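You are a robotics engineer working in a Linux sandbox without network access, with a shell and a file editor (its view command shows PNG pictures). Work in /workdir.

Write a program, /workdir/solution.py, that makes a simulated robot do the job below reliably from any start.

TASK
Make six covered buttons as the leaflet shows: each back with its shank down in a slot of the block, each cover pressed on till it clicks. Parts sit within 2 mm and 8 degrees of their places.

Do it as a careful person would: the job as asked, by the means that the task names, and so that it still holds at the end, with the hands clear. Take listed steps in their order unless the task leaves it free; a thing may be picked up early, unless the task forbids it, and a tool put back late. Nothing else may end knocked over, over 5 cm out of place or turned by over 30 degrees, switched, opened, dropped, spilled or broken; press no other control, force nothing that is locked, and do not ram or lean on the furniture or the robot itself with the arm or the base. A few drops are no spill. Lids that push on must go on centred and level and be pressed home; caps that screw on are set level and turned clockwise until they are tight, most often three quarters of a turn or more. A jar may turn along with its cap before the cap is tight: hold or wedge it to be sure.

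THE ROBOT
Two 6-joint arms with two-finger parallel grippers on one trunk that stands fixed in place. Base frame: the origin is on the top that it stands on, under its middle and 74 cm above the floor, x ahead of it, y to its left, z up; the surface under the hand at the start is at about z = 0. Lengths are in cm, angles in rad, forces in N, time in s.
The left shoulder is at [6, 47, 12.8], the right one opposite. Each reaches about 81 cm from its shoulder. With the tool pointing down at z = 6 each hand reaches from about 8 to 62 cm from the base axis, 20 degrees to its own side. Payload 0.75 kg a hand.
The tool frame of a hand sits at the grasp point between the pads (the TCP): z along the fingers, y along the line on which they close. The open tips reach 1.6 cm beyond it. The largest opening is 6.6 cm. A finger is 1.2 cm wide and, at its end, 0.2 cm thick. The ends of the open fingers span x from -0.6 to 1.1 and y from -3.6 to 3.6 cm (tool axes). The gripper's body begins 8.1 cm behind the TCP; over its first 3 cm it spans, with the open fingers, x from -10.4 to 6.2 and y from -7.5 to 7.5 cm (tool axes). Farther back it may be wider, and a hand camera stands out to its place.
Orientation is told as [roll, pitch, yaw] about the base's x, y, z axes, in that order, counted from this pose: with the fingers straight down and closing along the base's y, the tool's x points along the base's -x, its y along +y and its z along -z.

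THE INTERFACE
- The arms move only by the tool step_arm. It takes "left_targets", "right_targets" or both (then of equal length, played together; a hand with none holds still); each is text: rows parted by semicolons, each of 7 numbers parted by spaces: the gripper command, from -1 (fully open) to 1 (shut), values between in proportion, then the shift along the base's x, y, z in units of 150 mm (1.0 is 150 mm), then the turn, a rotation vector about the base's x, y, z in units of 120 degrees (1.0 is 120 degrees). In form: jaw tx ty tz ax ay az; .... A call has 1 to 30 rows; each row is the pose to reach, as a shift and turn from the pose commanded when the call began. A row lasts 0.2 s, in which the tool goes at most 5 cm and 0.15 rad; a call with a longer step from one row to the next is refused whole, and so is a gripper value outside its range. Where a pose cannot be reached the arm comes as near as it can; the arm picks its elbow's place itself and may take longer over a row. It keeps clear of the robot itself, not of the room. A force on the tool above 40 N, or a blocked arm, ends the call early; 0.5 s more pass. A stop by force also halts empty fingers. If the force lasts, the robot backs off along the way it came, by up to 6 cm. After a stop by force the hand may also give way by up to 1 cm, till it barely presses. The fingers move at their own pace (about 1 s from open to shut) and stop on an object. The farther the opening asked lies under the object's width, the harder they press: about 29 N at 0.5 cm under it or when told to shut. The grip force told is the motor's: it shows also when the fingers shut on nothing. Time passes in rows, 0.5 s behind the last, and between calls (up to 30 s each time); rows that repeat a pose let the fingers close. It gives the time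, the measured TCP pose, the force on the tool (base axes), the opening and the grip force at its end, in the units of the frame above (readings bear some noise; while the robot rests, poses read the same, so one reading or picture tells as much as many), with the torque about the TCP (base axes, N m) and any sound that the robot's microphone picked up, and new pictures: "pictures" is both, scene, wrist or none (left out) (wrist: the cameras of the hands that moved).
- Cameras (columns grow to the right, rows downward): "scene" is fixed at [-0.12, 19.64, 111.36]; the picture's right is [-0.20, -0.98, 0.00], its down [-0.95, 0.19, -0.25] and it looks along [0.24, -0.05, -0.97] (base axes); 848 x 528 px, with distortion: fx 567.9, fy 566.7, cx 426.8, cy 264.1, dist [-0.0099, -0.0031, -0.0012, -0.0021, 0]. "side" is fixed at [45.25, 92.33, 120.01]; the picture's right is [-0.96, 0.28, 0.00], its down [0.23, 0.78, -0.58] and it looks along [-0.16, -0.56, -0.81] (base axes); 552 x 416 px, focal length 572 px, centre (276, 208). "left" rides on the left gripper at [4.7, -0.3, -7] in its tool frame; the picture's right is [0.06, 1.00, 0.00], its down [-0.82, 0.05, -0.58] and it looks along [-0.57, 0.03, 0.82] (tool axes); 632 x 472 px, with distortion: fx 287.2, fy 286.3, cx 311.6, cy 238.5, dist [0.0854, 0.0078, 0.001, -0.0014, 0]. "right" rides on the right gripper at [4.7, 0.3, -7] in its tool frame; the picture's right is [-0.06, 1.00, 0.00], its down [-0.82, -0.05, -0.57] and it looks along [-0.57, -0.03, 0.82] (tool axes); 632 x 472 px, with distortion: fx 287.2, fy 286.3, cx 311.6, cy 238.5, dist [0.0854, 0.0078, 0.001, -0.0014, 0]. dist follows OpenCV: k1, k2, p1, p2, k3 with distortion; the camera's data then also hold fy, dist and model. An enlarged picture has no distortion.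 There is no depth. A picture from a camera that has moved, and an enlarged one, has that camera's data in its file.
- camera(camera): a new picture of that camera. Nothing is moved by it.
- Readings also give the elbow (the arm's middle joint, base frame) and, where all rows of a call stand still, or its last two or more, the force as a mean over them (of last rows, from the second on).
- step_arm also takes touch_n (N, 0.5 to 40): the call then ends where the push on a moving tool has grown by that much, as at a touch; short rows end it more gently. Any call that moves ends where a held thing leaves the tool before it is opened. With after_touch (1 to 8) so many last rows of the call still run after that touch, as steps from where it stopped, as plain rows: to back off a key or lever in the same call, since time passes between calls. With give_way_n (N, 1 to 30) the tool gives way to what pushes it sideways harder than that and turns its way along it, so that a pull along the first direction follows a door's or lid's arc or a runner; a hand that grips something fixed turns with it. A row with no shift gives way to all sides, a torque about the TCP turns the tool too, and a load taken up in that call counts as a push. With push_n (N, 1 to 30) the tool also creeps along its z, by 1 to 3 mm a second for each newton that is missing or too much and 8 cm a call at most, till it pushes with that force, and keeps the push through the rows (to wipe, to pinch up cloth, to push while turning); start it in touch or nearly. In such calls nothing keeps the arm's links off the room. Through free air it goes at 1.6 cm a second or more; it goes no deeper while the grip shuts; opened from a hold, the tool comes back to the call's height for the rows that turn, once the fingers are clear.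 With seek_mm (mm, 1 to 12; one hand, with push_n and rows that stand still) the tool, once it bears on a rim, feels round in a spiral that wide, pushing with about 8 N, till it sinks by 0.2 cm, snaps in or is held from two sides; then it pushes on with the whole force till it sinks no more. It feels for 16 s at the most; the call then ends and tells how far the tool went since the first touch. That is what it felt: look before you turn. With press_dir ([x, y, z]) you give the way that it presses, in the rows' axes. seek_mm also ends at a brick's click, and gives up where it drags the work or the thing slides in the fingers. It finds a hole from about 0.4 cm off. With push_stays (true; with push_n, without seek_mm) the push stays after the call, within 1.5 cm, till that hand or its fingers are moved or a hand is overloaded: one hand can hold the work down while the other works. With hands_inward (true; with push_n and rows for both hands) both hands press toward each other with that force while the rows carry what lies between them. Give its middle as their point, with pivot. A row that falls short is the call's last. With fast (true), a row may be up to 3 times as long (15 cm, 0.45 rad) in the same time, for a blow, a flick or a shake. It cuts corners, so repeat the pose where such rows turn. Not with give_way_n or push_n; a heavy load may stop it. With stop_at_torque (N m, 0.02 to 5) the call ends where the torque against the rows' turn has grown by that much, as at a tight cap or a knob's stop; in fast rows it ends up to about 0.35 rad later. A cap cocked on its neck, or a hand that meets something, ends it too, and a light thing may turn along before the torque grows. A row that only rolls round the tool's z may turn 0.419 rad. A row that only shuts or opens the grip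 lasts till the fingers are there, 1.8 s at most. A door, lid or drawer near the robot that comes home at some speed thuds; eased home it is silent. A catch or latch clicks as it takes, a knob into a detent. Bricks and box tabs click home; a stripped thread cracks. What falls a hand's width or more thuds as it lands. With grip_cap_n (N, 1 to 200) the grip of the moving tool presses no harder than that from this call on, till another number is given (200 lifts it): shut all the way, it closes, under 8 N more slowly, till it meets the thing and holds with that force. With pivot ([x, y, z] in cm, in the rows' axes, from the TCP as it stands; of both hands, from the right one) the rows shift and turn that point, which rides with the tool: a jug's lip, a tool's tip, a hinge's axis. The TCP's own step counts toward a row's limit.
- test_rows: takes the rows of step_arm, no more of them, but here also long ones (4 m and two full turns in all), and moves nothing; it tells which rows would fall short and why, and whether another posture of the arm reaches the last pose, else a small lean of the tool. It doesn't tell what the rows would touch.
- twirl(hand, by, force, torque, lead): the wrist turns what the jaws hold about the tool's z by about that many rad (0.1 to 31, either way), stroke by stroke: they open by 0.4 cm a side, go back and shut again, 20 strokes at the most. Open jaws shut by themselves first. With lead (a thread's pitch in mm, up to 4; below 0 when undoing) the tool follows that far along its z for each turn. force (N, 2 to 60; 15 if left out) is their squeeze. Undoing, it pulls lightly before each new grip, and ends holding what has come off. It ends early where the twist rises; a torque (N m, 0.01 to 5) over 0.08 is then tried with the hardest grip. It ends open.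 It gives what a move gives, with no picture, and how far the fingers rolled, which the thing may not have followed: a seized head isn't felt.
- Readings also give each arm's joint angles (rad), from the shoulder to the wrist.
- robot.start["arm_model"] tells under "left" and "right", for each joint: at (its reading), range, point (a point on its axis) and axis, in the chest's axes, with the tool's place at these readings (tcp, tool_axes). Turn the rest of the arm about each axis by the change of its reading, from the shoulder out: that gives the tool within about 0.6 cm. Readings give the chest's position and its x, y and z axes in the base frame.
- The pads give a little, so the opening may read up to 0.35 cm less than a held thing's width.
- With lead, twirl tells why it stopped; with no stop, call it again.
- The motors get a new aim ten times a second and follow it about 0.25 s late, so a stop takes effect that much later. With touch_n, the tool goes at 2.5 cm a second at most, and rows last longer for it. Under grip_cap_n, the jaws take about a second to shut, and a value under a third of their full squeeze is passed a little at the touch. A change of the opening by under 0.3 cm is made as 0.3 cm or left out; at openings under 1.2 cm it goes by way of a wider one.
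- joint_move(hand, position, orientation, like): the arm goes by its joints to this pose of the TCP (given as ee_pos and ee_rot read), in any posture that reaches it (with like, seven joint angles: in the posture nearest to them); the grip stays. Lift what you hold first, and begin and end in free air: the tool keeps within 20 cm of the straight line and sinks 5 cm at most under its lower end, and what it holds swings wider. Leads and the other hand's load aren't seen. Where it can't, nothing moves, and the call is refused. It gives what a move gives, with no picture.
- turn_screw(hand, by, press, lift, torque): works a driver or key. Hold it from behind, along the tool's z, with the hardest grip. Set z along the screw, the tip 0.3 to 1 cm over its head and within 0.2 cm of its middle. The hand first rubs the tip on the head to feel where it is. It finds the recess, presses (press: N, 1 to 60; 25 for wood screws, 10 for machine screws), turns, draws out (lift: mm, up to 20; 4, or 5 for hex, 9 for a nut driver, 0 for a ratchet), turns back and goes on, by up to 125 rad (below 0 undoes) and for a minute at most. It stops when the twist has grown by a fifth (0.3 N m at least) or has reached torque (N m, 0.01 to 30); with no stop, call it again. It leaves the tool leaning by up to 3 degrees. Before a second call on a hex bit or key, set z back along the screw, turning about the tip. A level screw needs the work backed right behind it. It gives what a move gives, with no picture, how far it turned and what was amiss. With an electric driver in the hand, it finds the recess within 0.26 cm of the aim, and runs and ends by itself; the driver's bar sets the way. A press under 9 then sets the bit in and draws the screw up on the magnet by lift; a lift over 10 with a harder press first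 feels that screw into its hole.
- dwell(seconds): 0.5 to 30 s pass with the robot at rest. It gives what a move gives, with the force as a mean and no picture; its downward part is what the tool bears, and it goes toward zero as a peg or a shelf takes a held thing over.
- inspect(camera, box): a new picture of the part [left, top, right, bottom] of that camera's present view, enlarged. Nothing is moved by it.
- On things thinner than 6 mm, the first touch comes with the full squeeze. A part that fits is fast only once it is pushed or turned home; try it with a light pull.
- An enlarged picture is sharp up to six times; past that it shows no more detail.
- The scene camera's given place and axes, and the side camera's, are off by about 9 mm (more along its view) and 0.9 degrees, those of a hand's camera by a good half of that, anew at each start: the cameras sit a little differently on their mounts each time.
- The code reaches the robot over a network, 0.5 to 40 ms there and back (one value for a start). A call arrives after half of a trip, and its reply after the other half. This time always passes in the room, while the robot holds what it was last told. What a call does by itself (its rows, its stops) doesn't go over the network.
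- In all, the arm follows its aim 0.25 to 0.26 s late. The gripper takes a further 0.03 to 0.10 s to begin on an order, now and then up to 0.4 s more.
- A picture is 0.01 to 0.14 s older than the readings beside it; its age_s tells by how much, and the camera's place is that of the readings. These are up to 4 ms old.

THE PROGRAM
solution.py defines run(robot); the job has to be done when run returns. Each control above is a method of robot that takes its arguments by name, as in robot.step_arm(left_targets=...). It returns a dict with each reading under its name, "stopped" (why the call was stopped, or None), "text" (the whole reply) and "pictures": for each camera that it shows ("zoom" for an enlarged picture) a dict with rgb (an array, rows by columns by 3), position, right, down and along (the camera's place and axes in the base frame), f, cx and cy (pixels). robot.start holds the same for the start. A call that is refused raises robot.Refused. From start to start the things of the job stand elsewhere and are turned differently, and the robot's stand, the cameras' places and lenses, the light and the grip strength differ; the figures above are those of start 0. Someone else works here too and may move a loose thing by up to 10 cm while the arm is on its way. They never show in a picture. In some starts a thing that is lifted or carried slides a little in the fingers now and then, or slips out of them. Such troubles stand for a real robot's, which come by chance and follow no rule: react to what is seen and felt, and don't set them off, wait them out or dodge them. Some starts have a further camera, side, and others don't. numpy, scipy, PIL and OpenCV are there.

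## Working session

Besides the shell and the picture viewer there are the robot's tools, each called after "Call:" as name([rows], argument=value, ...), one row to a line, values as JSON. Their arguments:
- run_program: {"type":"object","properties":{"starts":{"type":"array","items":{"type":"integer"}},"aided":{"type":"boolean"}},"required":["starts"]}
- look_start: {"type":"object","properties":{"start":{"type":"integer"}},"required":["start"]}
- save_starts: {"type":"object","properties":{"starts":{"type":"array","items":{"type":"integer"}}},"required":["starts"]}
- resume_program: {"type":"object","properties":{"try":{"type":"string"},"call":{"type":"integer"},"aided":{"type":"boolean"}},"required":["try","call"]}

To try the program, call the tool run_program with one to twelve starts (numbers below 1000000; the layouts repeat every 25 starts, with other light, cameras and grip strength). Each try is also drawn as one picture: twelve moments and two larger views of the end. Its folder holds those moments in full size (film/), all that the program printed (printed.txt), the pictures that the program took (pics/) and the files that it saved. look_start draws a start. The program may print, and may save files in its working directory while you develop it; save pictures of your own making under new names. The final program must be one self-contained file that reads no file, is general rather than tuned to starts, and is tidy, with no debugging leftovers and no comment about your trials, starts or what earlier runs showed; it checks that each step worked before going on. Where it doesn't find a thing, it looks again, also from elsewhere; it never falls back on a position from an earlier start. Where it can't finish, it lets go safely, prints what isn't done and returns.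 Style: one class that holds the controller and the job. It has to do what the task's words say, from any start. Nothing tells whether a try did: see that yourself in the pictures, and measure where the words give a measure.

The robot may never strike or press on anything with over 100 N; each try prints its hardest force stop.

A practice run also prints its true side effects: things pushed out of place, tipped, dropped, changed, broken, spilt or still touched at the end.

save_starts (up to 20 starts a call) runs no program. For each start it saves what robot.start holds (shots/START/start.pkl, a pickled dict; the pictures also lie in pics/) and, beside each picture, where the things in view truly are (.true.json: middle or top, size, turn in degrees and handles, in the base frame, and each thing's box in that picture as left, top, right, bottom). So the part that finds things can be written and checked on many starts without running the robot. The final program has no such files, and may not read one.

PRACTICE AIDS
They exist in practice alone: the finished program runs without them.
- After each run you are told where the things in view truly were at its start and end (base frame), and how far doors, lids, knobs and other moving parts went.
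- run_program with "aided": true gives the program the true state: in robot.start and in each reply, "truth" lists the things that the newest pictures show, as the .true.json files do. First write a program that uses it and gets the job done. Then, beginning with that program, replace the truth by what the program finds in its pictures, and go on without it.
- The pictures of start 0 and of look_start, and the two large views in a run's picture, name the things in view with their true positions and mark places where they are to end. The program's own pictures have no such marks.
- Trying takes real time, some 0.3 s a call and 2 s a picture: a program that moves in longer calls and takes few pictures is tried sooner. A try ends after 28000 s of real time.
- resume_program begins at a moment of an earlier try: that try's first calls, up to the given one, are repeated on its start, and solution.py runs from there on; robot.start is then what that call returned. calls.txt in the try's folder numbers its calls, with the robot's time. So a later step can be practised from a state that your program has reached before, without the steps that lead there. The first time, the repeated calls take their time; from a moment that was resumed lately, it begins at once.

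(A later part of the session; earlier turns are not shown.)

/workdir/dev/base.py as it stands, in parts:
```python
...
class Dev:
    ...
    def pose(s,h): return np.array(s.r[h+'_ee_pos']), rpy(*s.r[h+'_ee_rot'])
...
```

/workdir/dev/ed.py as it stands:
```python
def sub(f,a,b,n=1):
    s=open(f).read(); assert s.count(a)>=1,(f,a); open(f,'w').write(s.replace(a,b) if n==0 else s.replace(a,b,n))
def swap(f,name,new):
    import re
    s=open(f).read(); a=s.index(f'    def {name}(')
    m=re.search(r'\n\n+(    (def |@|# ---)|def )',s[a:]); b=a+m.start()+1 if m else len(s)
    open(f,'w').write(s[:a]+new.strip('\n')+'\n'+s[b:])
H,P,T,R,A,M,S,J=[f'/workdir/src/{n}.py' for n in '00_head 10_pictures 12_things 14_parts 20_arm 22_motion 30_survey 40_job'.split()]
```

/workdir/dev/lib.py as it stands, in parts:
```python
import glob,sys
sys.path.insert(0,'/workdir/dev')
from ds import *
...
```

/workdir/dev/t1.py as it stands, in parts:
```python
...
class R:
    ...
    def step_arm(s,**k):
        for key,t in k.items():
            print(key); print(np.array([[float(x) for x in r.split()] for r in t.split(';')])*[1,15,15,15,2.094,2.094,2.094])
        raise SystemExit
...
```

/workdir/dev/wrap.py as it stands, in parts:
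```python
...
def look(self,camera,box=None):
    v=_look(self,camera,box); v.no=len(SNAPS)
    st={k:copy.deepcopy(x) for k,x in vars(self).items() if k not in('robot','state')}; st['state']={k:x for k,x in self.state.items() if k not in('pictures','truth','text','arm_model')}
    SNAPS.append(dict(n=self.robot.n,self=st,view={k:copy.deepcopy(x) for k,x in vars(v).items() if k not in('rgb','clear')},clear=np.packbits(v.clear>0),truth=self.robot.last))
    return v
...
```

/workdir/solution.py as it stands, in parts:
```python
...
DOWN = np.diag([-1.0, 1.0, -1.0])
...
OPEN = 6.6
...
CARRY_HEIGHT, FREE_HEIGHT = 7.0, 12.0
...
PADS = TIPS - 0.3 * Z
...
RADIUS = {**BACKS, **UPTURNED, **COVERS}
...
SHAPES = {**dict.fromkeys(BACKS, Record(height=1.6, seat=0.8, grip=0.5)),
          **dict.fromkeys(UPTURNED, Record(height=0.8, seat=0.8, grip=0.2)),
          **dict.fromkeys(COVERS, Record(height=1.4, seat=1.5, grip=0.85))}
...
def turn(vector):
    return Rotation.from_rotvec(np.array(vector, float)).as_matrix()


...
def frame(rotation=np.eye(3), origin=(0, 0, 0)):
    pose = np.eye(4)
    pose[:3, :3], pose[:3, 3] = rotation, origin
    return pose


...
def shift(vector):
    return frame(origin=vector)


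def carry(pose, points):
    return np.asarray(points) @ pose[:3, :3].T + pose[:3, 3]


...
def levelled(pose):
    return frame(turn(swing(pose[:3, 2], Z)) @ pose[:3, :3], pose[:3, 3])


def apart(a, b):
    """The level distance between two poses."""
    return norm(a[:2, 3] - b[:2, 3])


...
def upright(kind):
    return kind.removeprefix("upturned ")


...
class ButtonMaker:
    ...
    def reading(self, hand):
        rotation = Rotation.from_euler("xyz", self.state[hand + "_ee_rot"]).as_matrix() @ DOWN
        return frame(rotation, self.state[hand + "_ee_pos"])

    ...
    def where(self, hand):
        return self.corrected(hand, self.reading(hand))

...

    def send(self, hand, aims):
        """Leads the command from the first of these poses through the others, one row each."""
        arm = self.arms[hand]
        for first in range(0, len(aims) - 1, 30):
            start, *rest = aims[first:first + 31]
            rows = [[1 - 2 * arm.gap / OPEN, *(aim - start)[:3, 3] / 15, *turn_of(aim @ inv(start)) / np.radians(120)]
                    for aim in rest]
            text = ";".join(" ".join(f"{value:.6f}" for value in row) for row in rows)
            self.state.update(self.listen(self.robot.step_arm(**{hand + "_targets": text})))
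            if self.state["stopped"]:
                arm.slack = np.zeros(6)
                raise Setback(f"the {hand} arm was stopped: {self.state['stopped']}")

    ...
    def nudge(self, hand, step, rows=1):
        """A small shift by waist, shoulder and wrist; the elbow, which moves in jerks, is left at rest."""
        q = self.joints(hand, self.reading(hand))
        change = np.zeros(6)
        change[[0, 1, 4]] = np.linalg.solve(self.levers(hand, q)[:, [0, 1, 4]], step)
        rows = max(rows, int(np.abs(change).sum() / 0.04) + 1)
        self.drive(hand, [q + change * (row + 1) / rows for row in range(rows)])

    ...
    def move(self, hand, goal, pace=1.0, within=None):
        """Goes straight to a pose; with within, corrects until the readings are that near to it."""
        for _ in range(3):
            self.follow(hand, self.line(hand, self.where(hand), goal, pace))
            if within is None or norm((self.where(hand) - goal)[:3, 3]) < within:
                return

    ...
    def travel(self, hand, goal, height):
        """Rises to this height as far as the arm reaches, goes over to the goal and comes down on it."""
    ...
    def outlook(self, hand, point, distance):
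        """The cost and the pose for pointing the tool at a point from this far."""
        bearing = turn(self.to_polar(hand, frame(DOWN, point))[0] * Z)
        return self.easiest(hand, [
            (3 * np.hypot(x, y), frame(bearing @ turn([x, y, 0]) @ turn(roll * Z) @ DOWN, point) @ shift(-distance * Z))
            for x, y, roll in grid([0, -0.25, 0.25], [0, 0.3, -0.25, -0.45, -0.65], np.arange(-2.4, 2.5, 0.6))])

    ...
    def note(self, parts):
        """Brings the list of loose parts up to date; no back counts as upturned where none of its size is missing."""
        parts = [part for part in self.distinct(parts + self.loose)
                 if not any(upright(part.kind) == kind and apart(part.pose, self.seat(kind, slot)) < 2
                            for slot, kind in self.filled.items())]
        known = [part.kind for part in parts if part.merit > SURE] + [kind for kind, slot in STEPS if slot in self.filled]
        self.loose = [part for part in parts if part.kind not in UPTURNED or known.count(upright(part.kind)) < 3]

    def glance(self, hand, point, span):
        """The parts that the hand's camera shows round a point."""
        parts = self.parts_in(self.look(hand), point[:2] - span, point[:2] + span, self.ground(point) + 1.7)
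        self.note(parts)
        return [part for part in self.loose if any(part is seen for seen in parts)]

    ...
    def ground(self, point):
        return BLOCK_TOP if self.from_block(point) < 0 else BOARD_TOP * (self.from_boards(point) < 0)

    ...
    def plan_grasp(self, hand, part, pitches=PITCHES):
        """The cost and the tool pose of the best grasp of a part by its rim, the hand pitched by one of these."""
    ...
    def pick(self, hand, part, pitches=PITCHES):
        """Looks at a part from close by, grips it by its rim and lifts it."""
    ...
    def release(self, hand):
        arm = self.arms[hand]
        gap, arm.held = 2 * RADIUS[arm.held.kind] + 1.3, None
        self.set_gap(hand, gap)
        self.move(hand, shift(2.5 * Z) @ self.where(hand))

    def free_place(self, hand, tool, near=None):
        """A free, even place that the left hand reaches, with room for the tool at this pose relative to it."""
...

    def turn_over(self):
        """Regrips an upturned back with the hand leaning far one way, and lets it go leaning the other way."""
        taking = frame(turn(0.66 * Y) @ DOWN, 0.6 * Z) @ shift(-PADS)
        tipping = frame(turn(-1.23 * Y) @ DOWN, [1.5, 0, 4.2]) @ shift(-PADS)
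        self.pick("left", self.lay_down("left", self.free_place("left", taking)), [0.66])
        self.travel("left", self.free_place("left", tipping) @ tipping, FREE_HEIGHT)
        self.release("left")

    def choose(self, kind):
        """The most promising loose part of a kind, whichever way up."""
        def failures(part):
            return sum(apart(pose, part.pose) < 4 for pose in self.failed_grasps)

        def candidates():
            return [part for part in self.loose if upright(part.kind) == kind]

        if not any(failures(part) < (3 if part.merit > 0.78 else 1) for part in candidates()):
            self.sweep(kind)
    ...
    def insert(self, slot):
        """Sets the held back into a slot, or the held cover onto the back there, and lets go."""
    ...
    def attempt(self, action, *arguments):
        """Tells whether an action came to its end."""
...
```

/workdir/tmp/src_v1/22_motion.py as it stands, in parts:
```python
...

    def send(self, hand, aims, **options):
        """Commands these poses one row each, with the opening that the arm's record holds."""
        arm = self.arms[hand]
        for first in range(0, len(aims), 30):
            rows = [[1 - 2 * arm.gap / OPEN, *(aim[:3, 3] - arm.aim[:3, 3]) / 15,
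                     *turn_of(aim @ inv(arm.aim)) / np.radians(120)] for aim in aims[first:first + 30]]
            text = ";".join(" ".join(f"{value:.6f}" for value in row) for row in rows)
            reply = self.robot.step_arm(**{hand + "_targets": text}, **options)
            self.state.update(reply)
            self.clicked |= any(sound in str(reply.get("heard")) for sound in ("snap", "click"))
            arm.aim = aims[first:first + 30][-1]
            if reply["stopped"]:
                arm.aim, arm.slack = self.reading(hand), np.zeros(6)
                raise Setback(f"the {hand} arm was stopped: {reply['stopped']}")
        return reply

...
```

```bash
cd /workdir && grep -n -A32 "turn_over" runs/020_start19/log.txt | cut -c1-190 | sed -n 1,75p; grep -n -i "heard" runs/020_start*/log.txt | cut -c1-200 | head
```

```text
36:53 turn_over() @155s
37-53  lay_down(left, [37.5 56.   0. ]t0y30) @156s
38-56   nudge(left, [-0.   -0.   -0.35], 2) ->  [37.8  56.06  2.47]t0y15
39-57   nudge(left, [-0.   -0.   -0.35], 2) ->  [37.71 56.05  2.04]t1y15
40-58   nudge(left, [-0.   -0.   -0.35], 2) ->  [37.78 56.07  1.77]t1y15
41-59   nudge(left, [-0.   -0.   -0.35], 2) ->  [37.78 56.07  1.72]t1y15
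42-60   nudge(left, [0.   0.   0.25]) ->  [37.78 56.07  1.74]t1y15
43-61   set_gap(left, 5.30) ->  5.26 [37.78 56.07  1.74]t1y15 room 19.8
44-62  lay_down(left, [37.5 56.   0. ]t0y30) -> upturned large back[37.43 56.03  0.57]t0y-0m1.00 
45-62  pick(left, upturned large back[37.43 56.03  0.57]t0y-0m1.00, (0.66)) @169s
46-62   plan_grasp(left, upturned large back[37.43 56.03  0.57]t0y-0m1.00, (0.66)) -> (6.14, [38.45 56.3   1.19]t38y15) 
47-64   glance(left, [37.43 56.03  0.57], 8) -> (upturned large back[37.42 55.89  0.54]t5y-0m0.92) 
48-64   plan_grasp(left, upturned large back[37.42 55.89  0.54]t0y0m0.92, (0.66)) -> (6.42, [38.44 56.16  1.16]t38y15) 
49-66   refit(pic27, upturned large back, [37.42 55.89  0.54]t0y0) -> [37.44 55.95  0.46]t3y0 
50-69   set_gap(left, 0) ->  3.74 [38.51 55.89  1.14]t38y15 room 1.3
51-73  set_gap(left, 5.30) ->  5.26 [39.39 55.77  5.33]t72y-60 room 2.6
52-74 survey() @193s
53-77  find_block(pic28, (15, -10), (48, 38)) -> [33.23 13.53  2.84]t0y-0 
54-84 survey() ->  (red cover[ 47.7  -21.34   1.4 ]t0y0m0.98, yellow cover[33.17 -2.25  2.2 ]t0y-0m0.97, orange cover[14.99  3.68  1.4 ]t0y-0m0.96, green cover[ 29.53 -18.59   2.2 ]t0y-0m0.9
55-      TRUTH large back [52.0, 50.5, 0.8] T0; large back [25.3, 62.5, 0.8] T180; large back [19.6, 44.7, 0.8] T0; small back [37.7, 46.2, 1.6] T0; small back [57.9, 43.1, 0.8] T0; small ba
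56-84 plan_grasp(left, upturned large back[25.28 62.27  0.8 ]t0y-0m0.83) -> (0.01, [25.52 62.51  1.9 ]t0y45) 
57-84 plan_grasp(right, upturned large back[25.28 62.27  0.8 ]t0y-0m0.83) -> (inf, None) 
58-84 pick(left, upturned large back[25.28 62.27  0.8 ]t0y-0m0.83) @228s
59-84  plan_grasp(left, upturned large back[25.28 62.27  0.8 ]t0y-0m0.83, (0, -0.15, 0.15, -0.30, 0.30, -0.45, 0.45, -0.60, 0.60)) -> (0.01, [25.52 62.51  1.9 ]t0y45) 
60-86  glance(left, [25.28 62.27  0.8 ], 8) -> (upturned large back[25.22 62.66  0.68]t2y0m0.94) 
61-86  plan_grasp(left, upturned large back[25.22 62.66  0.68]t0y-0m0.94, (0, -0.15, 0.15, -0.30, 0.30, -0.45, 0.45, -0.60, 0.60)) -> (0.01, [25.46 62.9   1.78]t0y45) 
62-88  refit(pic37, upturned large back, [25.22 62.66  0.68]t0y-0) -> [25.23 62.7   0.66]t1y-0 
63-91  nudge(left, [ 0.04 -0.09  0.  ]) ->  [25.44 62.93  1.63]t0y45
64-92  set_gap(left, 0) ->  3.85 [25.42 62.92  1.61]t0y45 room 12.1
65:93 turn_over() @242s
66-93  lay_down(left, [25.5 60.5  0. ]t0y30) @243s
67-96   nudge(left, [-0.   -0.   -0.35], 2) ->  [25.67 60.7   2.23]t0y45
68-97   nudge(left, [-0.   -0.   -0.35], 2) ->  [25.64 60.8   1.88]t1y45
69-98   nudge(left, [-0.   -0.   -0.35], 2) ->  [25.65 60.8   1.58]t1y45
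70-99   nudge(left, [-0.   -0.   -0.35], 2) ->  [25.66 60.8   1.54]t1y45
71-100   nudge(left, [0.  0.  0.3]) ->  [25.66 60.81  1.57]t1y45
72-101   set_gap(left, 5.30) ->  5.36 [25.64 60.88  1.58]t1y45 room 11.3
73-102  lay_down(left, [25.5 60.5  0. ]t0y30) -> upturned large back[25.44 60.57  0.61]t0y-0m1.00 
74-102  pick(left, upturned large back[25.44 60.57  0.61]t0y-0m1.00, (0.66)) @255s
75-102   plan_grasp(left, upturned large back[25.44 60.57  0.61]t0y-0m1.00, (0.66)) -> (5.85, [26.19 61.32  1.23]t38y45) 
76-104   glance(left, [25.44 60.57  0.61], 8) -> (upturned large back[25.44 60.57  0.58]t8y-0m0.93) 
77-104   plan_grasp(left, upturned large back[25.44 60.57  0.58]t0y0m0.93, (0.66)) -> (6.14, [26.35 61.1   1.2 ]t38y30) 
78-106   refit(pic39, upturned large back, [25.44 60.57  0.58]t0y0) -> [25.47 60.55  0.43]t3y0 
79-109   nudge(left, [-0.02 -0.09 -0.06]) ->  [26.41 61.19  1.13]t38y30
80-110   nudge(left, [-0.02 -0.09 -0.06]) ->  [26.41 61.18  1.13]t38y30
81-111   nudge(left, [-0.02 -0.08 -0.06]) ->  [26.42 61.17  1.12]t38y30
82-112   set_gap(left, 0) ->  3.74 [26.75 60.55  1.1 ]t38y29 room 1.2
83-116  set_gap(left, 5.30) ->  5.26 [27.4  60.67  5.36]t71y-30 room 3.1
84-117 survey() @286s
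85-119  find_block(pic40, (15, -10), (48, 38)) -> [33.23 13.53  2.84]t0y-0 
86-126 survey() ->  (red cover[ 47.7  -21.34   1.4 ]t0y0m0.98, yellow cover[33.17 -2.25  2.2 ]t0y-0m0.97, orange cover[14.99  3.68  1.4 ]t0y-0m0.96, green cover[ 29.53 -18.59   2.2 ]t0y-0m0.
87-      TRUTH large back [52.0, 50.5, 0.8] T0; large back [20.5, 68.0, 0.8] T180; large back [19.6, 44.7, 0.8] T0; small back [37.7, 46.2, 1.6] T0; small back [57.9, 43.1, 0.8] T0; small ba
88-126 plan_grasp(left, small back[57.93 42.82  1.5 ]t0y-8m0.87, (0.66)) -> (6.25, [57.81 43.87  1.82]t38y97) 
89-126 plan_grasp(left, small back[21.23 25.54  1.5 ]t0y81m0.86, (0.66)) -> (4.67, [21.07 24.5   1.82]t38y-99) 
90-126 plan_grasp(left, small back[37.71 46.    2.3 ]t0y91m0.86, (0.66)) -> (5.54, [37.7  47.06  2.62]t38y91) 
91-126 pick(left, small back[21.23 25.54  1.5 ]t0y81m0.86, (0.66)) @320s
92-126  plan_grasp(left, small back[21.23 25.54  1.5 ]t0y81m0.86, (0.66)) -> (4.67, [21.07 24.5   1.82]t38y-99) 
93-129  glance(left, [21.23 25.54  1.5 ], 8) -> (small back[20.97 25.46  1.41]t6y82m0.70) 
94-129  plan_grasp(left, small back[20.97 25.46  1.41]t6y82m0.70, (0.66)) -> (5.39, [20.85 24.41  1.74]t38y-98) 
95-131  refit(pic49, small back, [20.97 25.46  1.41]t6y82) -> [21.01 25.45  1.34]t1y82 
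96-134  nudge(left, [ 0.05 -0.07  0.  ]) ->  [20.84 24.49  1.64]t37y-98
97-135  set_gap(left, 0) ->  2.84 [20.89 24.37  1.76]t37y-98 room 4.0
--
111:159 turn_over() @406s
112-159  lay_down(left, [18.  24.5  0. ]t0y-90) @408s
113-162   nudge(left, [-0.   -0.   -0.35], 2) ->  [18.26 24.2   2.37]t0y-60
114-163   nudge(left, [-0.   -0.   -0.35], 2) ->  [18.27 24.23  2.1 ]t1y-60
115-164   nudge(left, [-0.   -0.   -0.35], 2) ->  [18.27 24.21  1.89]t1y-60
116-165   nudge(left, [-0.   -0.   -0.35], 2) ->  [18.31 24.14  1.74]t1y-60
117-166   nudge(left, [0.   0.   0.28]) ->  [18.31 24.14  1.75]t1y-60
118-167   set_gap(left, 4.30) ->  4.25 [18.31 24.14  1.75]t1y-60 room 13.1
119-168  lay_down(left, [18.  24.5  0. ]t0y-90) -> upturned small back[18.09 24.45  0.58]t0y-0m1.00 
120-168  pick(left, upturned small back[18.09 24.45  0.58]t0y-0m1.00, (0.66)) @421s
121-168   plan_grasp(left, upturned small back[18.09 24.45  0.58]t0y-0m1.00, (0.66)) -> (6.06, [18.36 23.43  1.21]t38y-75) 
122-170   glance(left, [18.09 24.45  0.58], 8) -> (upturned small back[17.99 24.42  0.69]t5y0m0.92) 
runs/020_start1/log.txt:109:155     ! {'stopped': 'stopped in row 25 (left hand): the held thing left the tool; the commanded pose is now the measured one', 'heard': 'thud', 'stopped in row 25 (left h
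```

View /workdir/runs/020_start19/film.png

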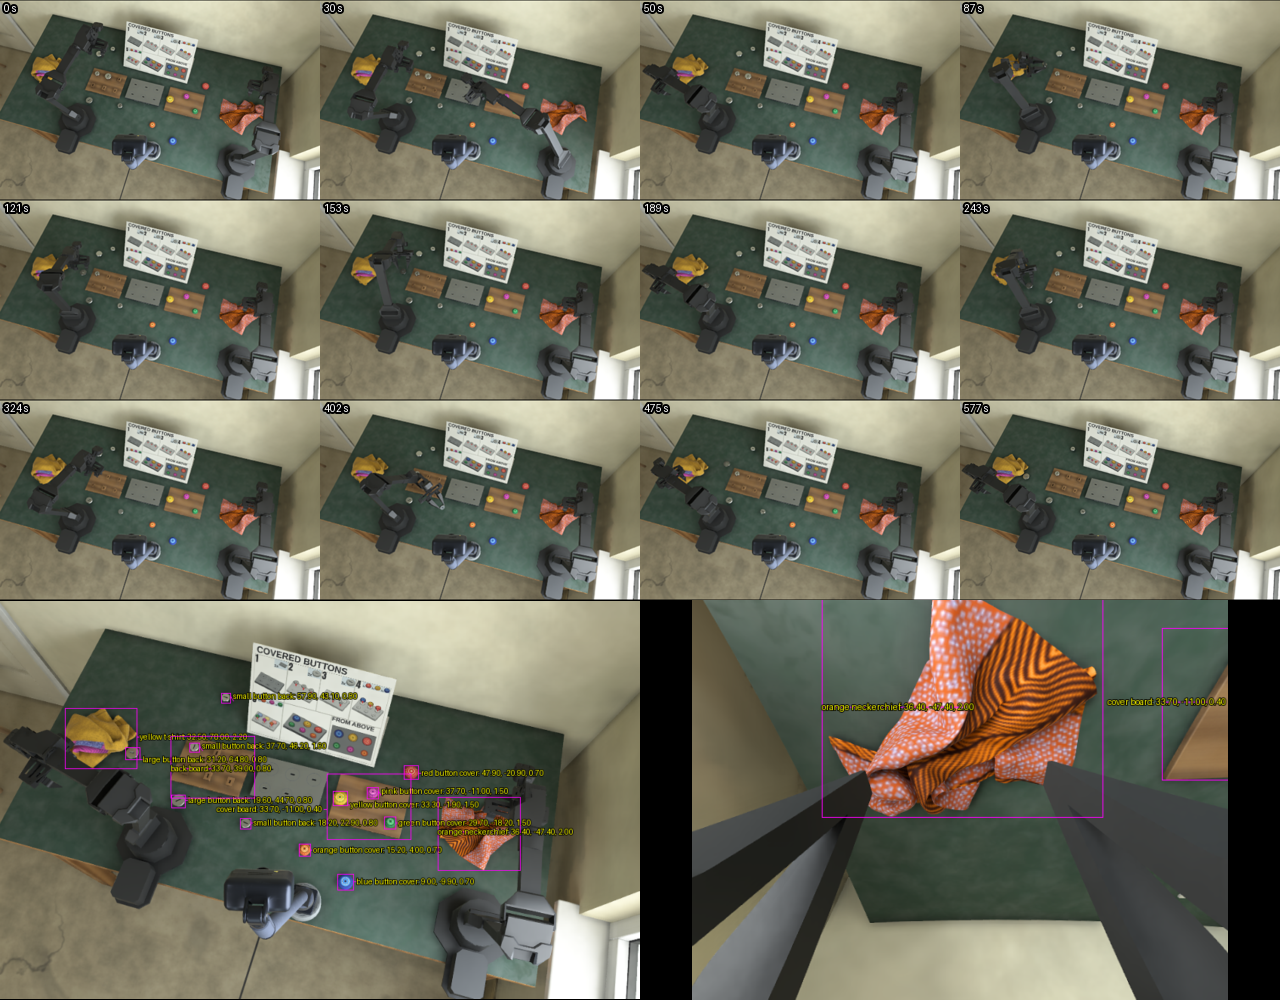

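```bash
cd /workdir && cat > dev/flipper.py <<'EOF'

def tell(self,p):
    c=[t for t in self.robot.last if t['name'].endswith('n back')]
    if not c: return '-'
    t=min(c,key=lambda t:norm(t['centre']-p)); return f"{t['name'][:5]}{np.round(t['centre']-p,1)}T{t['tilt']}"
def flip(self,part):
    tipping = frame(turn(-1.08 * Y) @ DOWN, [1.5, 0, 2.3]) @ shift(-PADS)
    self.pick('left',part,[0.66]); k=self.arms['left'].held.kind
    place=self.free_place("left", tipping)
    self.travel("left", shift(1.0*Z) @ place @ tipping, FREE_HEIGHT)
    self.move("left", place @ tipping, within=0.2)
    self.look('left'); a=tell(self,place[:3,3]); z=carry(self.where('left'),PADS)[2]; f=self.state['left_contact_force']
    self.release("left")
    self.travel('left',self.outlook('left',place[:3,3],8)[1],FREE_HEIGHT)
    seen=self.glance('left',place[:3,3],8)
    print(k,a,f'z {z:.2f}',f,'->',tell(self,place[:3,3]),[p.kind for p in seen])
    return min((p for p in seen if upright(p.kind)==upright(k)),key=lambda p:apart(p.pose,place),default=None)
def make_buttons(self):
    self.attempt(self.survey); part=None
    for i in range(12):
        kind=['large back','small back'][i//6]
        if part is None or upright(part.kind)!=kind: part=min((p for p in self.loose if upright(p.kind)==kind),key=lambda p:self.plan_grasp('left',p,[0.66])[0]+5*self.ground(p.pose[:3,3]),default=None)
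        if part is None: continue
        try: part=flip(self,part)
        except Setback as e:
            print(e); part=None; self.attempt(self.let_go); self.attempt(self.survey)
ButtonMaker.make_buttons=make_buttons
EOF
cat src/*.py dev/wrap.py dev/flipper.py > solution.py
```

```text
(no output)
```

Call:
run_program(starts=[0,19,21], aided=true)

```text
start 0: the program ran to its end; ended at 423 s after 180 calls; force stops 0; side effects: none; picture: runs/021_start0/film.png
truly, at the start (base frame, cm): large button back middle [16.4, 22.9, 0.8], turned 77.0 degrees; large button back middle [38.1, 40.9, 1.6], turned -3.0 degrees; large button back middle [28.4, 49.9, 1.6], turned -157.0 degrees; small button back middle [38.5, 48.1, 1.6], turned -3.0 degrees; small button back middle [22.7, 25.3, 0.8], turned 64.0 degrees; small button back middle [15.5, 28.5, 0.8], turned -88.0 degrees; blue button cover middle [48.1, -21.7, 0.7], turned 123.0 degrees; yellow button cover middle [20.0, 4.8, 0.7], turned -148.0 degrees; red button cover middle [31.1, -6.2, 1.5], turned 78.0 degrees; green button cover middle [29.4, -17.1, 1.5], turned -94.0 degrees; pink button cover middle [38.0, -10.6, 1.5], turned -94.0 degrees; orange button cover middle [15.5, -8.3, 0.7], turned -144.0 degrees; cover board middle [34.0, -10.2, 0.4], turned -94.0 degrees; button block middle [33.7, 14.0, 1.0], turned -90.0 degrees; button leaflet middle [57.4, 15.1, 13.3], turned -89.0 degrees; back board middle [34.2, 41.1, 0.8], turned -93.0 degrees
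truly, at the end (base frame, cm): large button back middle [18.9, 21.8, 0.8], turned -163.0 degrees; large button back middle [38.1, 40.9, 1.6], turned -3.0 degrees; large button back middle [28.4, 49.9, 1.6], turned -157.0 degrees; small button back middle [46.3, 55.8, 1.5], turned 35.0 degrees; small button back middle [23.5, 28.8, 1.5], turned 94.0 degrees; small button back middle [11.5, 21.0, 0.8], turned -20.0 degrees; blue button cover middle [48.1, -21.7, 0.7], turned 123.0 degrees; yellow button cover middle [20.0, 4.8, 0.7], turned -148.0 degrees; red button cover middle [31.1, -6.2, 1.5], turned 78.0 degrees; green button cover middle [29.4, -17.1, 1.5], turned -94.0 degrees; pink button cover middle [38.0, -10.6, 1.5], turned -94.0 degrees; orange button cover middle [15.5, -8.3, 0.7], turned -144.0 degrees; back board middle [34.2, 41.1, 0.8], turned -93.0 degrees; orange neckerchief middle [36.4, -47.4, 2.0], its own corners [[34.7, -60.5, 0.1], [40.9, -47.5, 0.1], [42.8, -33.0, 0.1], [24.0, -45.4, 0.1]], 24% lying open; yellow t-shirt middle [32.5, 78.0, 2.2], its own corners (two of the hem, then the upper outer ends) [[37.5, 80.3, 0.3], [32.1, 77.4, 0.2], [29.3, 84.2, 0.1], [36.9, 66.5, 0.1]], the middle of its top edge [28.0, 74.5, 0.2], 22% lying open; cover board middle [34.0, -10.2, 0.4], turned -94.0 degrees
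large back large[2.4 1.8 2.1]T103 z 2.20 [-0.6, -0.4, 4.0] -> large[0.6 1.9 0.8]T180 ['small back', 'upturned large back']
upturned large back large[1.9 1.6 1.9]T75 z 2.27 [-0.5, -1.9, 1.6] -> large[-0.2  1.   0.8]T24 ['small back', 'large back']
large back large[2.3 1.8 2.3]T103 z 2.37 [-0.1, 3.3, 2.4] -> large[2.3 1.8 2.3]T103 ['small back', 'upturned large back']
upturned large back large[1.8 1.7 1.9]T76 z 2.29 [-1.6, -1.9, 1.7] -> large[-0.8  1.5  0.8]T24 ['small back', 'large back']
large back large[2.3 1.8 2.1]T102 z 2.31 [0.1, 3.8, 2.7] -> large[-0.2  1.1  0.8]T180 ['small back', 'upturned large back']
upturned large back large[ 0.7 -1.5  2.7]T78 z 2.28 [-2.9, 2.7, 3.2] -> large[2.4 0.3 0.8]T24 ['small back', 'large back', 'upturned small back']
small back small[-0.6 -1.6  2.8]T99 z 2.25 [-2.1, 1.0, 2.1] -> small[-2.  -5.   0.8]T31 []
small back small[2.1 1.7 2.4]T101 z 2.37 [-1.2, -1.4, 2.9] -> small[2.5 1.3 1.5]T90 []
small back small[ 1.9 -0.4  2.8]T99 z 2.27 [0.3, 1.2, 1.7] -> small[ 2.8 -0.2  1.5]T90 []
369 s real, 50 pictures

start 19: the program ran to its end; ended at 429 s after 176 calls; force stops 0; side effects: none; picture: runs/021_start19/film.png
truly, at the start (base frame, cm): large button back middle [52.0, 50.5, 0.8], turned -160.0 degrees; large button back middle [37.7, 39.0, 1.6], turned 0.0 degrees; large button back middle [19.6, 44.7, 0.8], turned 128.0 degrees; small button back middle [37.7, 46.2, 1.6], turned 0.0 degrees; small button back middle [57.9, 43.1, 0.8], turned 82.0 degrees; small button back middle [21.3, 25.8, 0.8], turned -8.0 degrees; blue button cover middle [9.0, -9.9, 0.7], turned 106.0 degrees; yellow button cover middle [33.3, -1.9, 1.5], turned 75.0 degrees; red button cover middle [47.9, -20.9, 0.7],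 turned -124.0 degrees; green button cover middle [29.7, -18.2, 1.5], turned -90.0 degrees; pink button cover middle [37.7, -11.0, 1.5], turned -90.0 degrees; orange button cover middle [15.2, 4.0, 0.7], turned 176.0 degrees; orange neckerchief middle [36.4, -47.4, 2.0], its own corners [[34.7, -60.5, 0.1], [40.9, -47.5, 0.1], [42.8, -33.0, 0.1], [24.0, -45.4, 0.1]], 24% lying open; back board middle [33.7, 39.0, 0.8], turned -90.0 degrees; button block middle [33.7, 14.0, 1.0], turned -90.0 degrees; button leaflet middle [56.8, 11.3, 13.3], turned -92.0 degrees
truly, at the end (base frame, cm): large button back middle [43.7, 58.0, 0.8], turned 139.0 degrees; large button back middle [38.7, 44.2, 2.5], turned -14.0 degrees; large button back middle [19.6, 44.7, 0.8], turned 128.0 degrees; small button back middle [38.3, 53.5, 3.2], turned -121.0 degrees; small button back middle [38.3, 53.9, 0.8], turned -156.0 degrees; small button back middle [22.2, 24.3, 1.5], turned 92.0 degrees; blue button cover middle [9.0, -9.9, 0.7], turned 106.0 degrees; yellow button cover middle [33.3, -1.9, 1.5], turned 75.0 degrees; red button cover middle [47.9, -20.9, 0.7], turned -124.0 degrees; green button cover middle [29.7, -18.2, 1.5], turned -90.0 degrees; pink button cover middle [37.7, -11.0, 1.5], turned -90.0 degrees; orange button cover middle [15.2, 4.0, 0.7], turned 176.0 degrees; back board middle [34.9, 45.3, 1.7], turned -104.0 degrees; orange neckerchief middle [36.4, -47.4, 2.0], its own corners [[34.7, -60.5, 0.1], [40.9, -47.5, 0.1], [42.8, -33.0, 0.1], [24.0, -45.4, 0.1]], 24% lying open; yellow t-shirt middle [32.5, 78.0, 2.2], its own corners (two of the hem, then the upper outer ends) [[37.5, 80.3, 0.3], [32.1, 77.4, 0.2], [29.3, 84.2, 0.1], [36.9, 66.5, 0.1]],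 the middle of its top edge [28.0, 74.5, 0.2], 22% lying open; cover board middle [33.7, -11.0, 0.4], turned -90.0 degrees
large back large[ 1.  -1.6  2.8]T100 z 2.31 [0.5, 0.6, 1.9] -> large[ 1.  -1.6  2.8]T100 ['upturned large back']
upturned large back large[ 0.8 -1.5  2.4]T79 z 2.25 [-0.1, 0.3, 3.3] -> large[0.2 0.3 0.8]T24 ['large back']
large back large[ 1.1 -2.   2.7]T101 z 2.23 [1.3, 1.4, 2.6] -> large[-0.7  0.3  0.8]T180 ['upturned large back']
upturned large back large[ 0.9 -1.5  2.6]T79 z 2.34 [0.3, 0.8, 2.9] -> large[0.  0.5 0.8]T24 ['large back']
large back large[ 1.  -1.9  2.6]T101 z 2.21 [-0.2, 0.8, 2.3] -> large[-0.7  0.9  0.8]T180 ['upturned large back']
upturned large back large[ 0.8 -1.5  2.7]T79 z 2.35 [0.6, 1.3, 2.4] -> large[0.2 0.5 0.8]T24 ['large back']
small back small[2.4 0.2 2.8]T101 z 2.26 [-0.4, -0.2, 2.8] -> small[ 2.7 -0.2  1.5]T90 []
small back small[ 1.  -1.8  2.7]T102 z 2.29 [0.3, 2.5, 1.6] -> small[ 1.1 -2.1  1.5]T90 ['large back']
small back small[ 0.9 -0.6  0.8]T180 z 2.61 [-0.9, 5.4, 26.5] -> small[ 0.8 -0.6  0.8]T180 ['large back']
398 s real, 50 pictures

start 21: the program ran to its end; ended at 543 s after 239 calls; force stops 0; side effects: none; picture: runs/021_start21/film.png
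truly, at the start (base frame, cm): large button back middle [11.2, 32.7, 0.8], turned -97.0 degrees; large button back middle [37.7, 39.0, 1.6], turned 0.0 degrees; large button back middle [20.6, 22.1, 0.8], turned -56.0 degrees; small button back middle [37.7, 46.2, 1.6], turned 0.0 degrees; small button back middle [18.4, 7.0, 0.8], turned -59.0 degrees; small button back middle [22.9, 36.7, 0.8], turned 48.0 degrees; blue button cover middle [52.5, -31.0, 0.7], turned -93.0 degrees; yellow button cover middle [35.4, -3.0, 1.5], turned -18.0 degrees; red button cover middle [40.6, -17.2, 1.5], turned -31.0 degrees; green button cover middle [29.7, -18.2, 1.5], turned -90.0 degrees; pink button cover middle [37.7, -11.0, 1.5], turned -90.0 degrees; orange button cover middle [13.0, -7.6, 0.7], turned -148.0 degrees; cover board middle [33.7, -11.0, 0.4], turned -90.0 degrees; button block middle [33.7, 14.0, 1.0], turned -90.0 degrees; button leaflet middle [56.9, 11.4, 13.3], turned -80.0 degrees; back board middle [33.7, 39.0, 0.8], turned -90.0 degrees
truly, at the end (base frame, cm): large button back middle [11.2, 32.7, 0.8], turned -97.0 degrees; large button back middle [37.7, 39.0, 1.6], turned 0.0 degrees; large button back middle [19.8, 12.0, 0.8], turned -89.0 degrees; small button back middle [37.7, 46.2, 1.6], turned 0.0 degrees; small button back middle [13.1, 2.9, 0.8], turned 79.0 degrees; small button back middle [22.9, 36.7, 0.8], turned 48.0 degrees; blue button cover middle [52.5, -31.0, 0.7], turned -93.0 degrees; yellow button cover middle [35.4, -3.0, 1.5], turned -18.0 degrees; red button cover middle [40.6, -17.2, 1.5], turned -31.0 degrees; green button cover middle [29.7, -18.2, 1.5], turned -90.0 degrees; pink button cover middle [37.7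, -11.0, 1.5], turned -90.0 degrees; orange button cover middle [13.0, -7.6, 0.7], turned -148.0 degrees; orange neckerchief middle [36.4, -47.4, 2.0], its own corners [[34.7, -60.5, 0.1], [40.9, -47.5, 0.1], [42.8, -33.0, 0.1], [24.0, -45.4, 0.1]], 24% lying open; button block middle [33.7, 14.0, 1.0], turned -90.0 degrees; cover board middle [33.7, -11.0, 0.4], turned -90.0 degrees; button leaflet middle [56.9, 11.4, 13.3], turned -80.0 degrees
large back large[ 1.9 -1.7  3.1]T99 z 2.30 [-1.3, -3.1, 3.0] -> large[ 1.9 -1.7  3.1]T99 ['upturned large back']
upturned large back large[ 1.6 -1.6  2.9]T81 z 2.37 [-0.2, -2.2, 3.0] -> large[ 5.  -3.1  0.8]T180 ['upturned large back']
upturned large back large[ 1.6 -1.4  3.2]T81 z 2.40 [-0.8, -2.4, 3.3] -> large[ 2.9 -2.4  0.8]T180 ['upturned large back']
upturned large back large[ 1.6 -1.5  2.8]T81 z 2.25 [-0.5, -1.6, 1.9] -> large[ 1.6 -1.5  2.8]T81 ['upturned large back']
upturned large back large[ 1.5 -1.3  2.9]T80 z 2.20 [-0.1, -3.0, 1.8] -> large[ 1.5 -1.3  2.9]T80 ['upturned large back']
upturned large back large[ 1.6 -1.4  3.2]T80 z 2.32 [0.0, -1.4, 1.8] -> large[-1.2 -2.   0.8]T24 ['large back']
small back small[-2.5 -0.4  1.9]T102 z 2.48 [1.6, -1.4, 2.0] -> small[-0.2  0.5  0.8]T180 ['upturned small back']
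upturned small back small[-2.1 -0.2  1.8]T76 z 2.37 [0.9, -1.8, 2.1] -> small[-1.5  1.2  0.8]T31 ['small back']
small back small[-2.4 -0.3  1.8]T104 z 2.28 [0.5, -1.5, 1.2] -> small[-2.4 -0.3  1.8]T104 ['upturned small back']
upturned small back small[-2.2 -0.2  1.8]T76 z 2.29 [1.0, -1.6, 2.0] -> small[-0.4  0.   0.8]T31 ['small back']
small back small[-2.4 -0.4  1.7]T103 z 2.19 [-3.8, 4.4, 1.9] -> small[-0.3  0.3  0.8]T180 ['upturned small back']
upturned small back small[-2.3 -0.1  1.7]T75 z 2.38 [1.0, -1.0, 2.3] -> small[-1.9  0.9  0.8]T31 ['small back']
471 s real, 62 pictures
```

```bash
cd /workdir && cat > /tmp/e.py <<'EOF'
import sys; sys.path.insert(0,'/workdir/dev')
from ed import *
sub(M,'''    def send(self, hand, aims):''','''    def send(self, hand, aims, **options):''')
sub(M,'''self.robot.step_arm(**{hand + "_targets": text})''','''self.robot.step_arm(**{hand + "_targets": text}, **options)''')
swap(M,'set_gap','''
    def set_gap(self, hand, gap, squeeze=200):
        self.arms[hand].gap = min(gap, OPEN)
        self.send(hand, [self.reading(hand)] * 5, grip_cap_n=squeeze)
''')
swap(J,'lay_down','''
    def touch_down(self, hand, goal):
        """Takes the held part to about this tool pose and lowers it till the arm is held up; gives by how much."""
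        self.travel(hand, shift(2 * Z) @ goal, CARRY_HEIGHT)
        self.move(hand, shift(Z) @ goal)
        start = self.where(hand)[2, 3]
        for step in range(1, 9):
            self.nudge(hand, -0.35 * Z, 2)
            lag = self.where(hand)[2, 3] - start + 0.35 * step
            if lag > 0.3:
                return lag
        return 0.0

    def lay_down(self, hand, near=None):
        """Puts the held part down at a free place."""
        held = self.arms[hand].held
        tool = shift(SHAPES[held.kind].height * Z) @ inv(held.pose)
        lag = self.touch_down(hand, self.free_place(hand, tool, near) @ tool)
        self.nudge(hand, (lag - 0.1) * Z)
        part = Record(kind=held.kind, pose=levelled(self.where(hand) @ held.pose), merit=1.0)
        self.note([part])
        self.release(hand)
        return part
''')
swap(J,'turn_over','''
    def turn_over(self):
        """Regrips an upturned back with the hand leaning one way, and tips it with the hand leaning the other."""
        taking = frame(turn(0.6 * Y) @ DOWN, 0.6 * Z) @ shift(-PADS)
        self.pick("left", self.lay_down("left", self.free_place("left", taking)), [0.6])
        self.tip()

    def tip(self):
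        standing = frame(turn(-Y) @ DOWN, [1.5, 0, RADIUS[self.arms["left"].held.kind]]) @ shift(-PADS)
        place = self.free_place("left", standing)
        self.touch_down("left", place @ standing)
        self.set_gap("left", 0, 2)
        self.nudge("left", -1.2 * place[:3, 0] - 0.3 * Z, 6)
        self.mid(place)
        self.release("left")
        return place
''')
EOF
python /tmp/e.py; cat > dev/flipper.py <<'EOF'

def tell(self,p):
    c=[t for t in self.robot.last if t['name'].endswith('n back')]
    if not c: return '-'
    t=min(c,key=lambda t:norm(t['centre']-p)); return f"{t['name'][:5]}{np.round(t['centre']-p,1)}T{t['tilt']}"
def mid(self,place):
    self.look('left'); print(self.arms['left'].held.kind[:9],tell(self,place[:3,3]),f"z {carry(self.where('left'),PADS)[2]:.1f}",self.state['left_contact_force'],self.state['left_grip_force'],end=' ')
ButtonMaker.mid=mid
def flip(self,part):
    self.pick('left',part,[0.6]); k=self.arms['left'].held.kind
    place=self.tip()
    self.travel('left',self.outlook('left',place[:3,3],8)[1],FREE_HEIGHT)
    seen=self.glance('left',place[:3,3],8)
    print('->',tell(self,place[:3,3]),[p.kind for p in seen])
    return min((p for p in seen if upright(p.kind)==upright(k)),key=lambda p:apart(p.pose,place),default=None)
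def make_buttons(self):
    self.attempt(self.survey); part=None
    for i in range(12):
        kind=['large back','small back'][i//6]
        if part is None or upright(part.kind)!=kind: part=min((p for p in self.loose if upright(p.kind)==kind),key=lambda p:self.plan_grasp('left',p,[0.6])[0]+5*self.ground(p.pose[:3,3]),default=None)
        if part is None: continue
        try: part=flip(self,part)
        except Setback as e:
            print(e); part=None; self.attempt(self.let_go); self.attempt(self.survey)
ButtonMaker.make_buttons=make_buttons
EOF
cat src/*.py dev/wrap.py dev/flipper.py > solution.py
```

```text
(no output)
```

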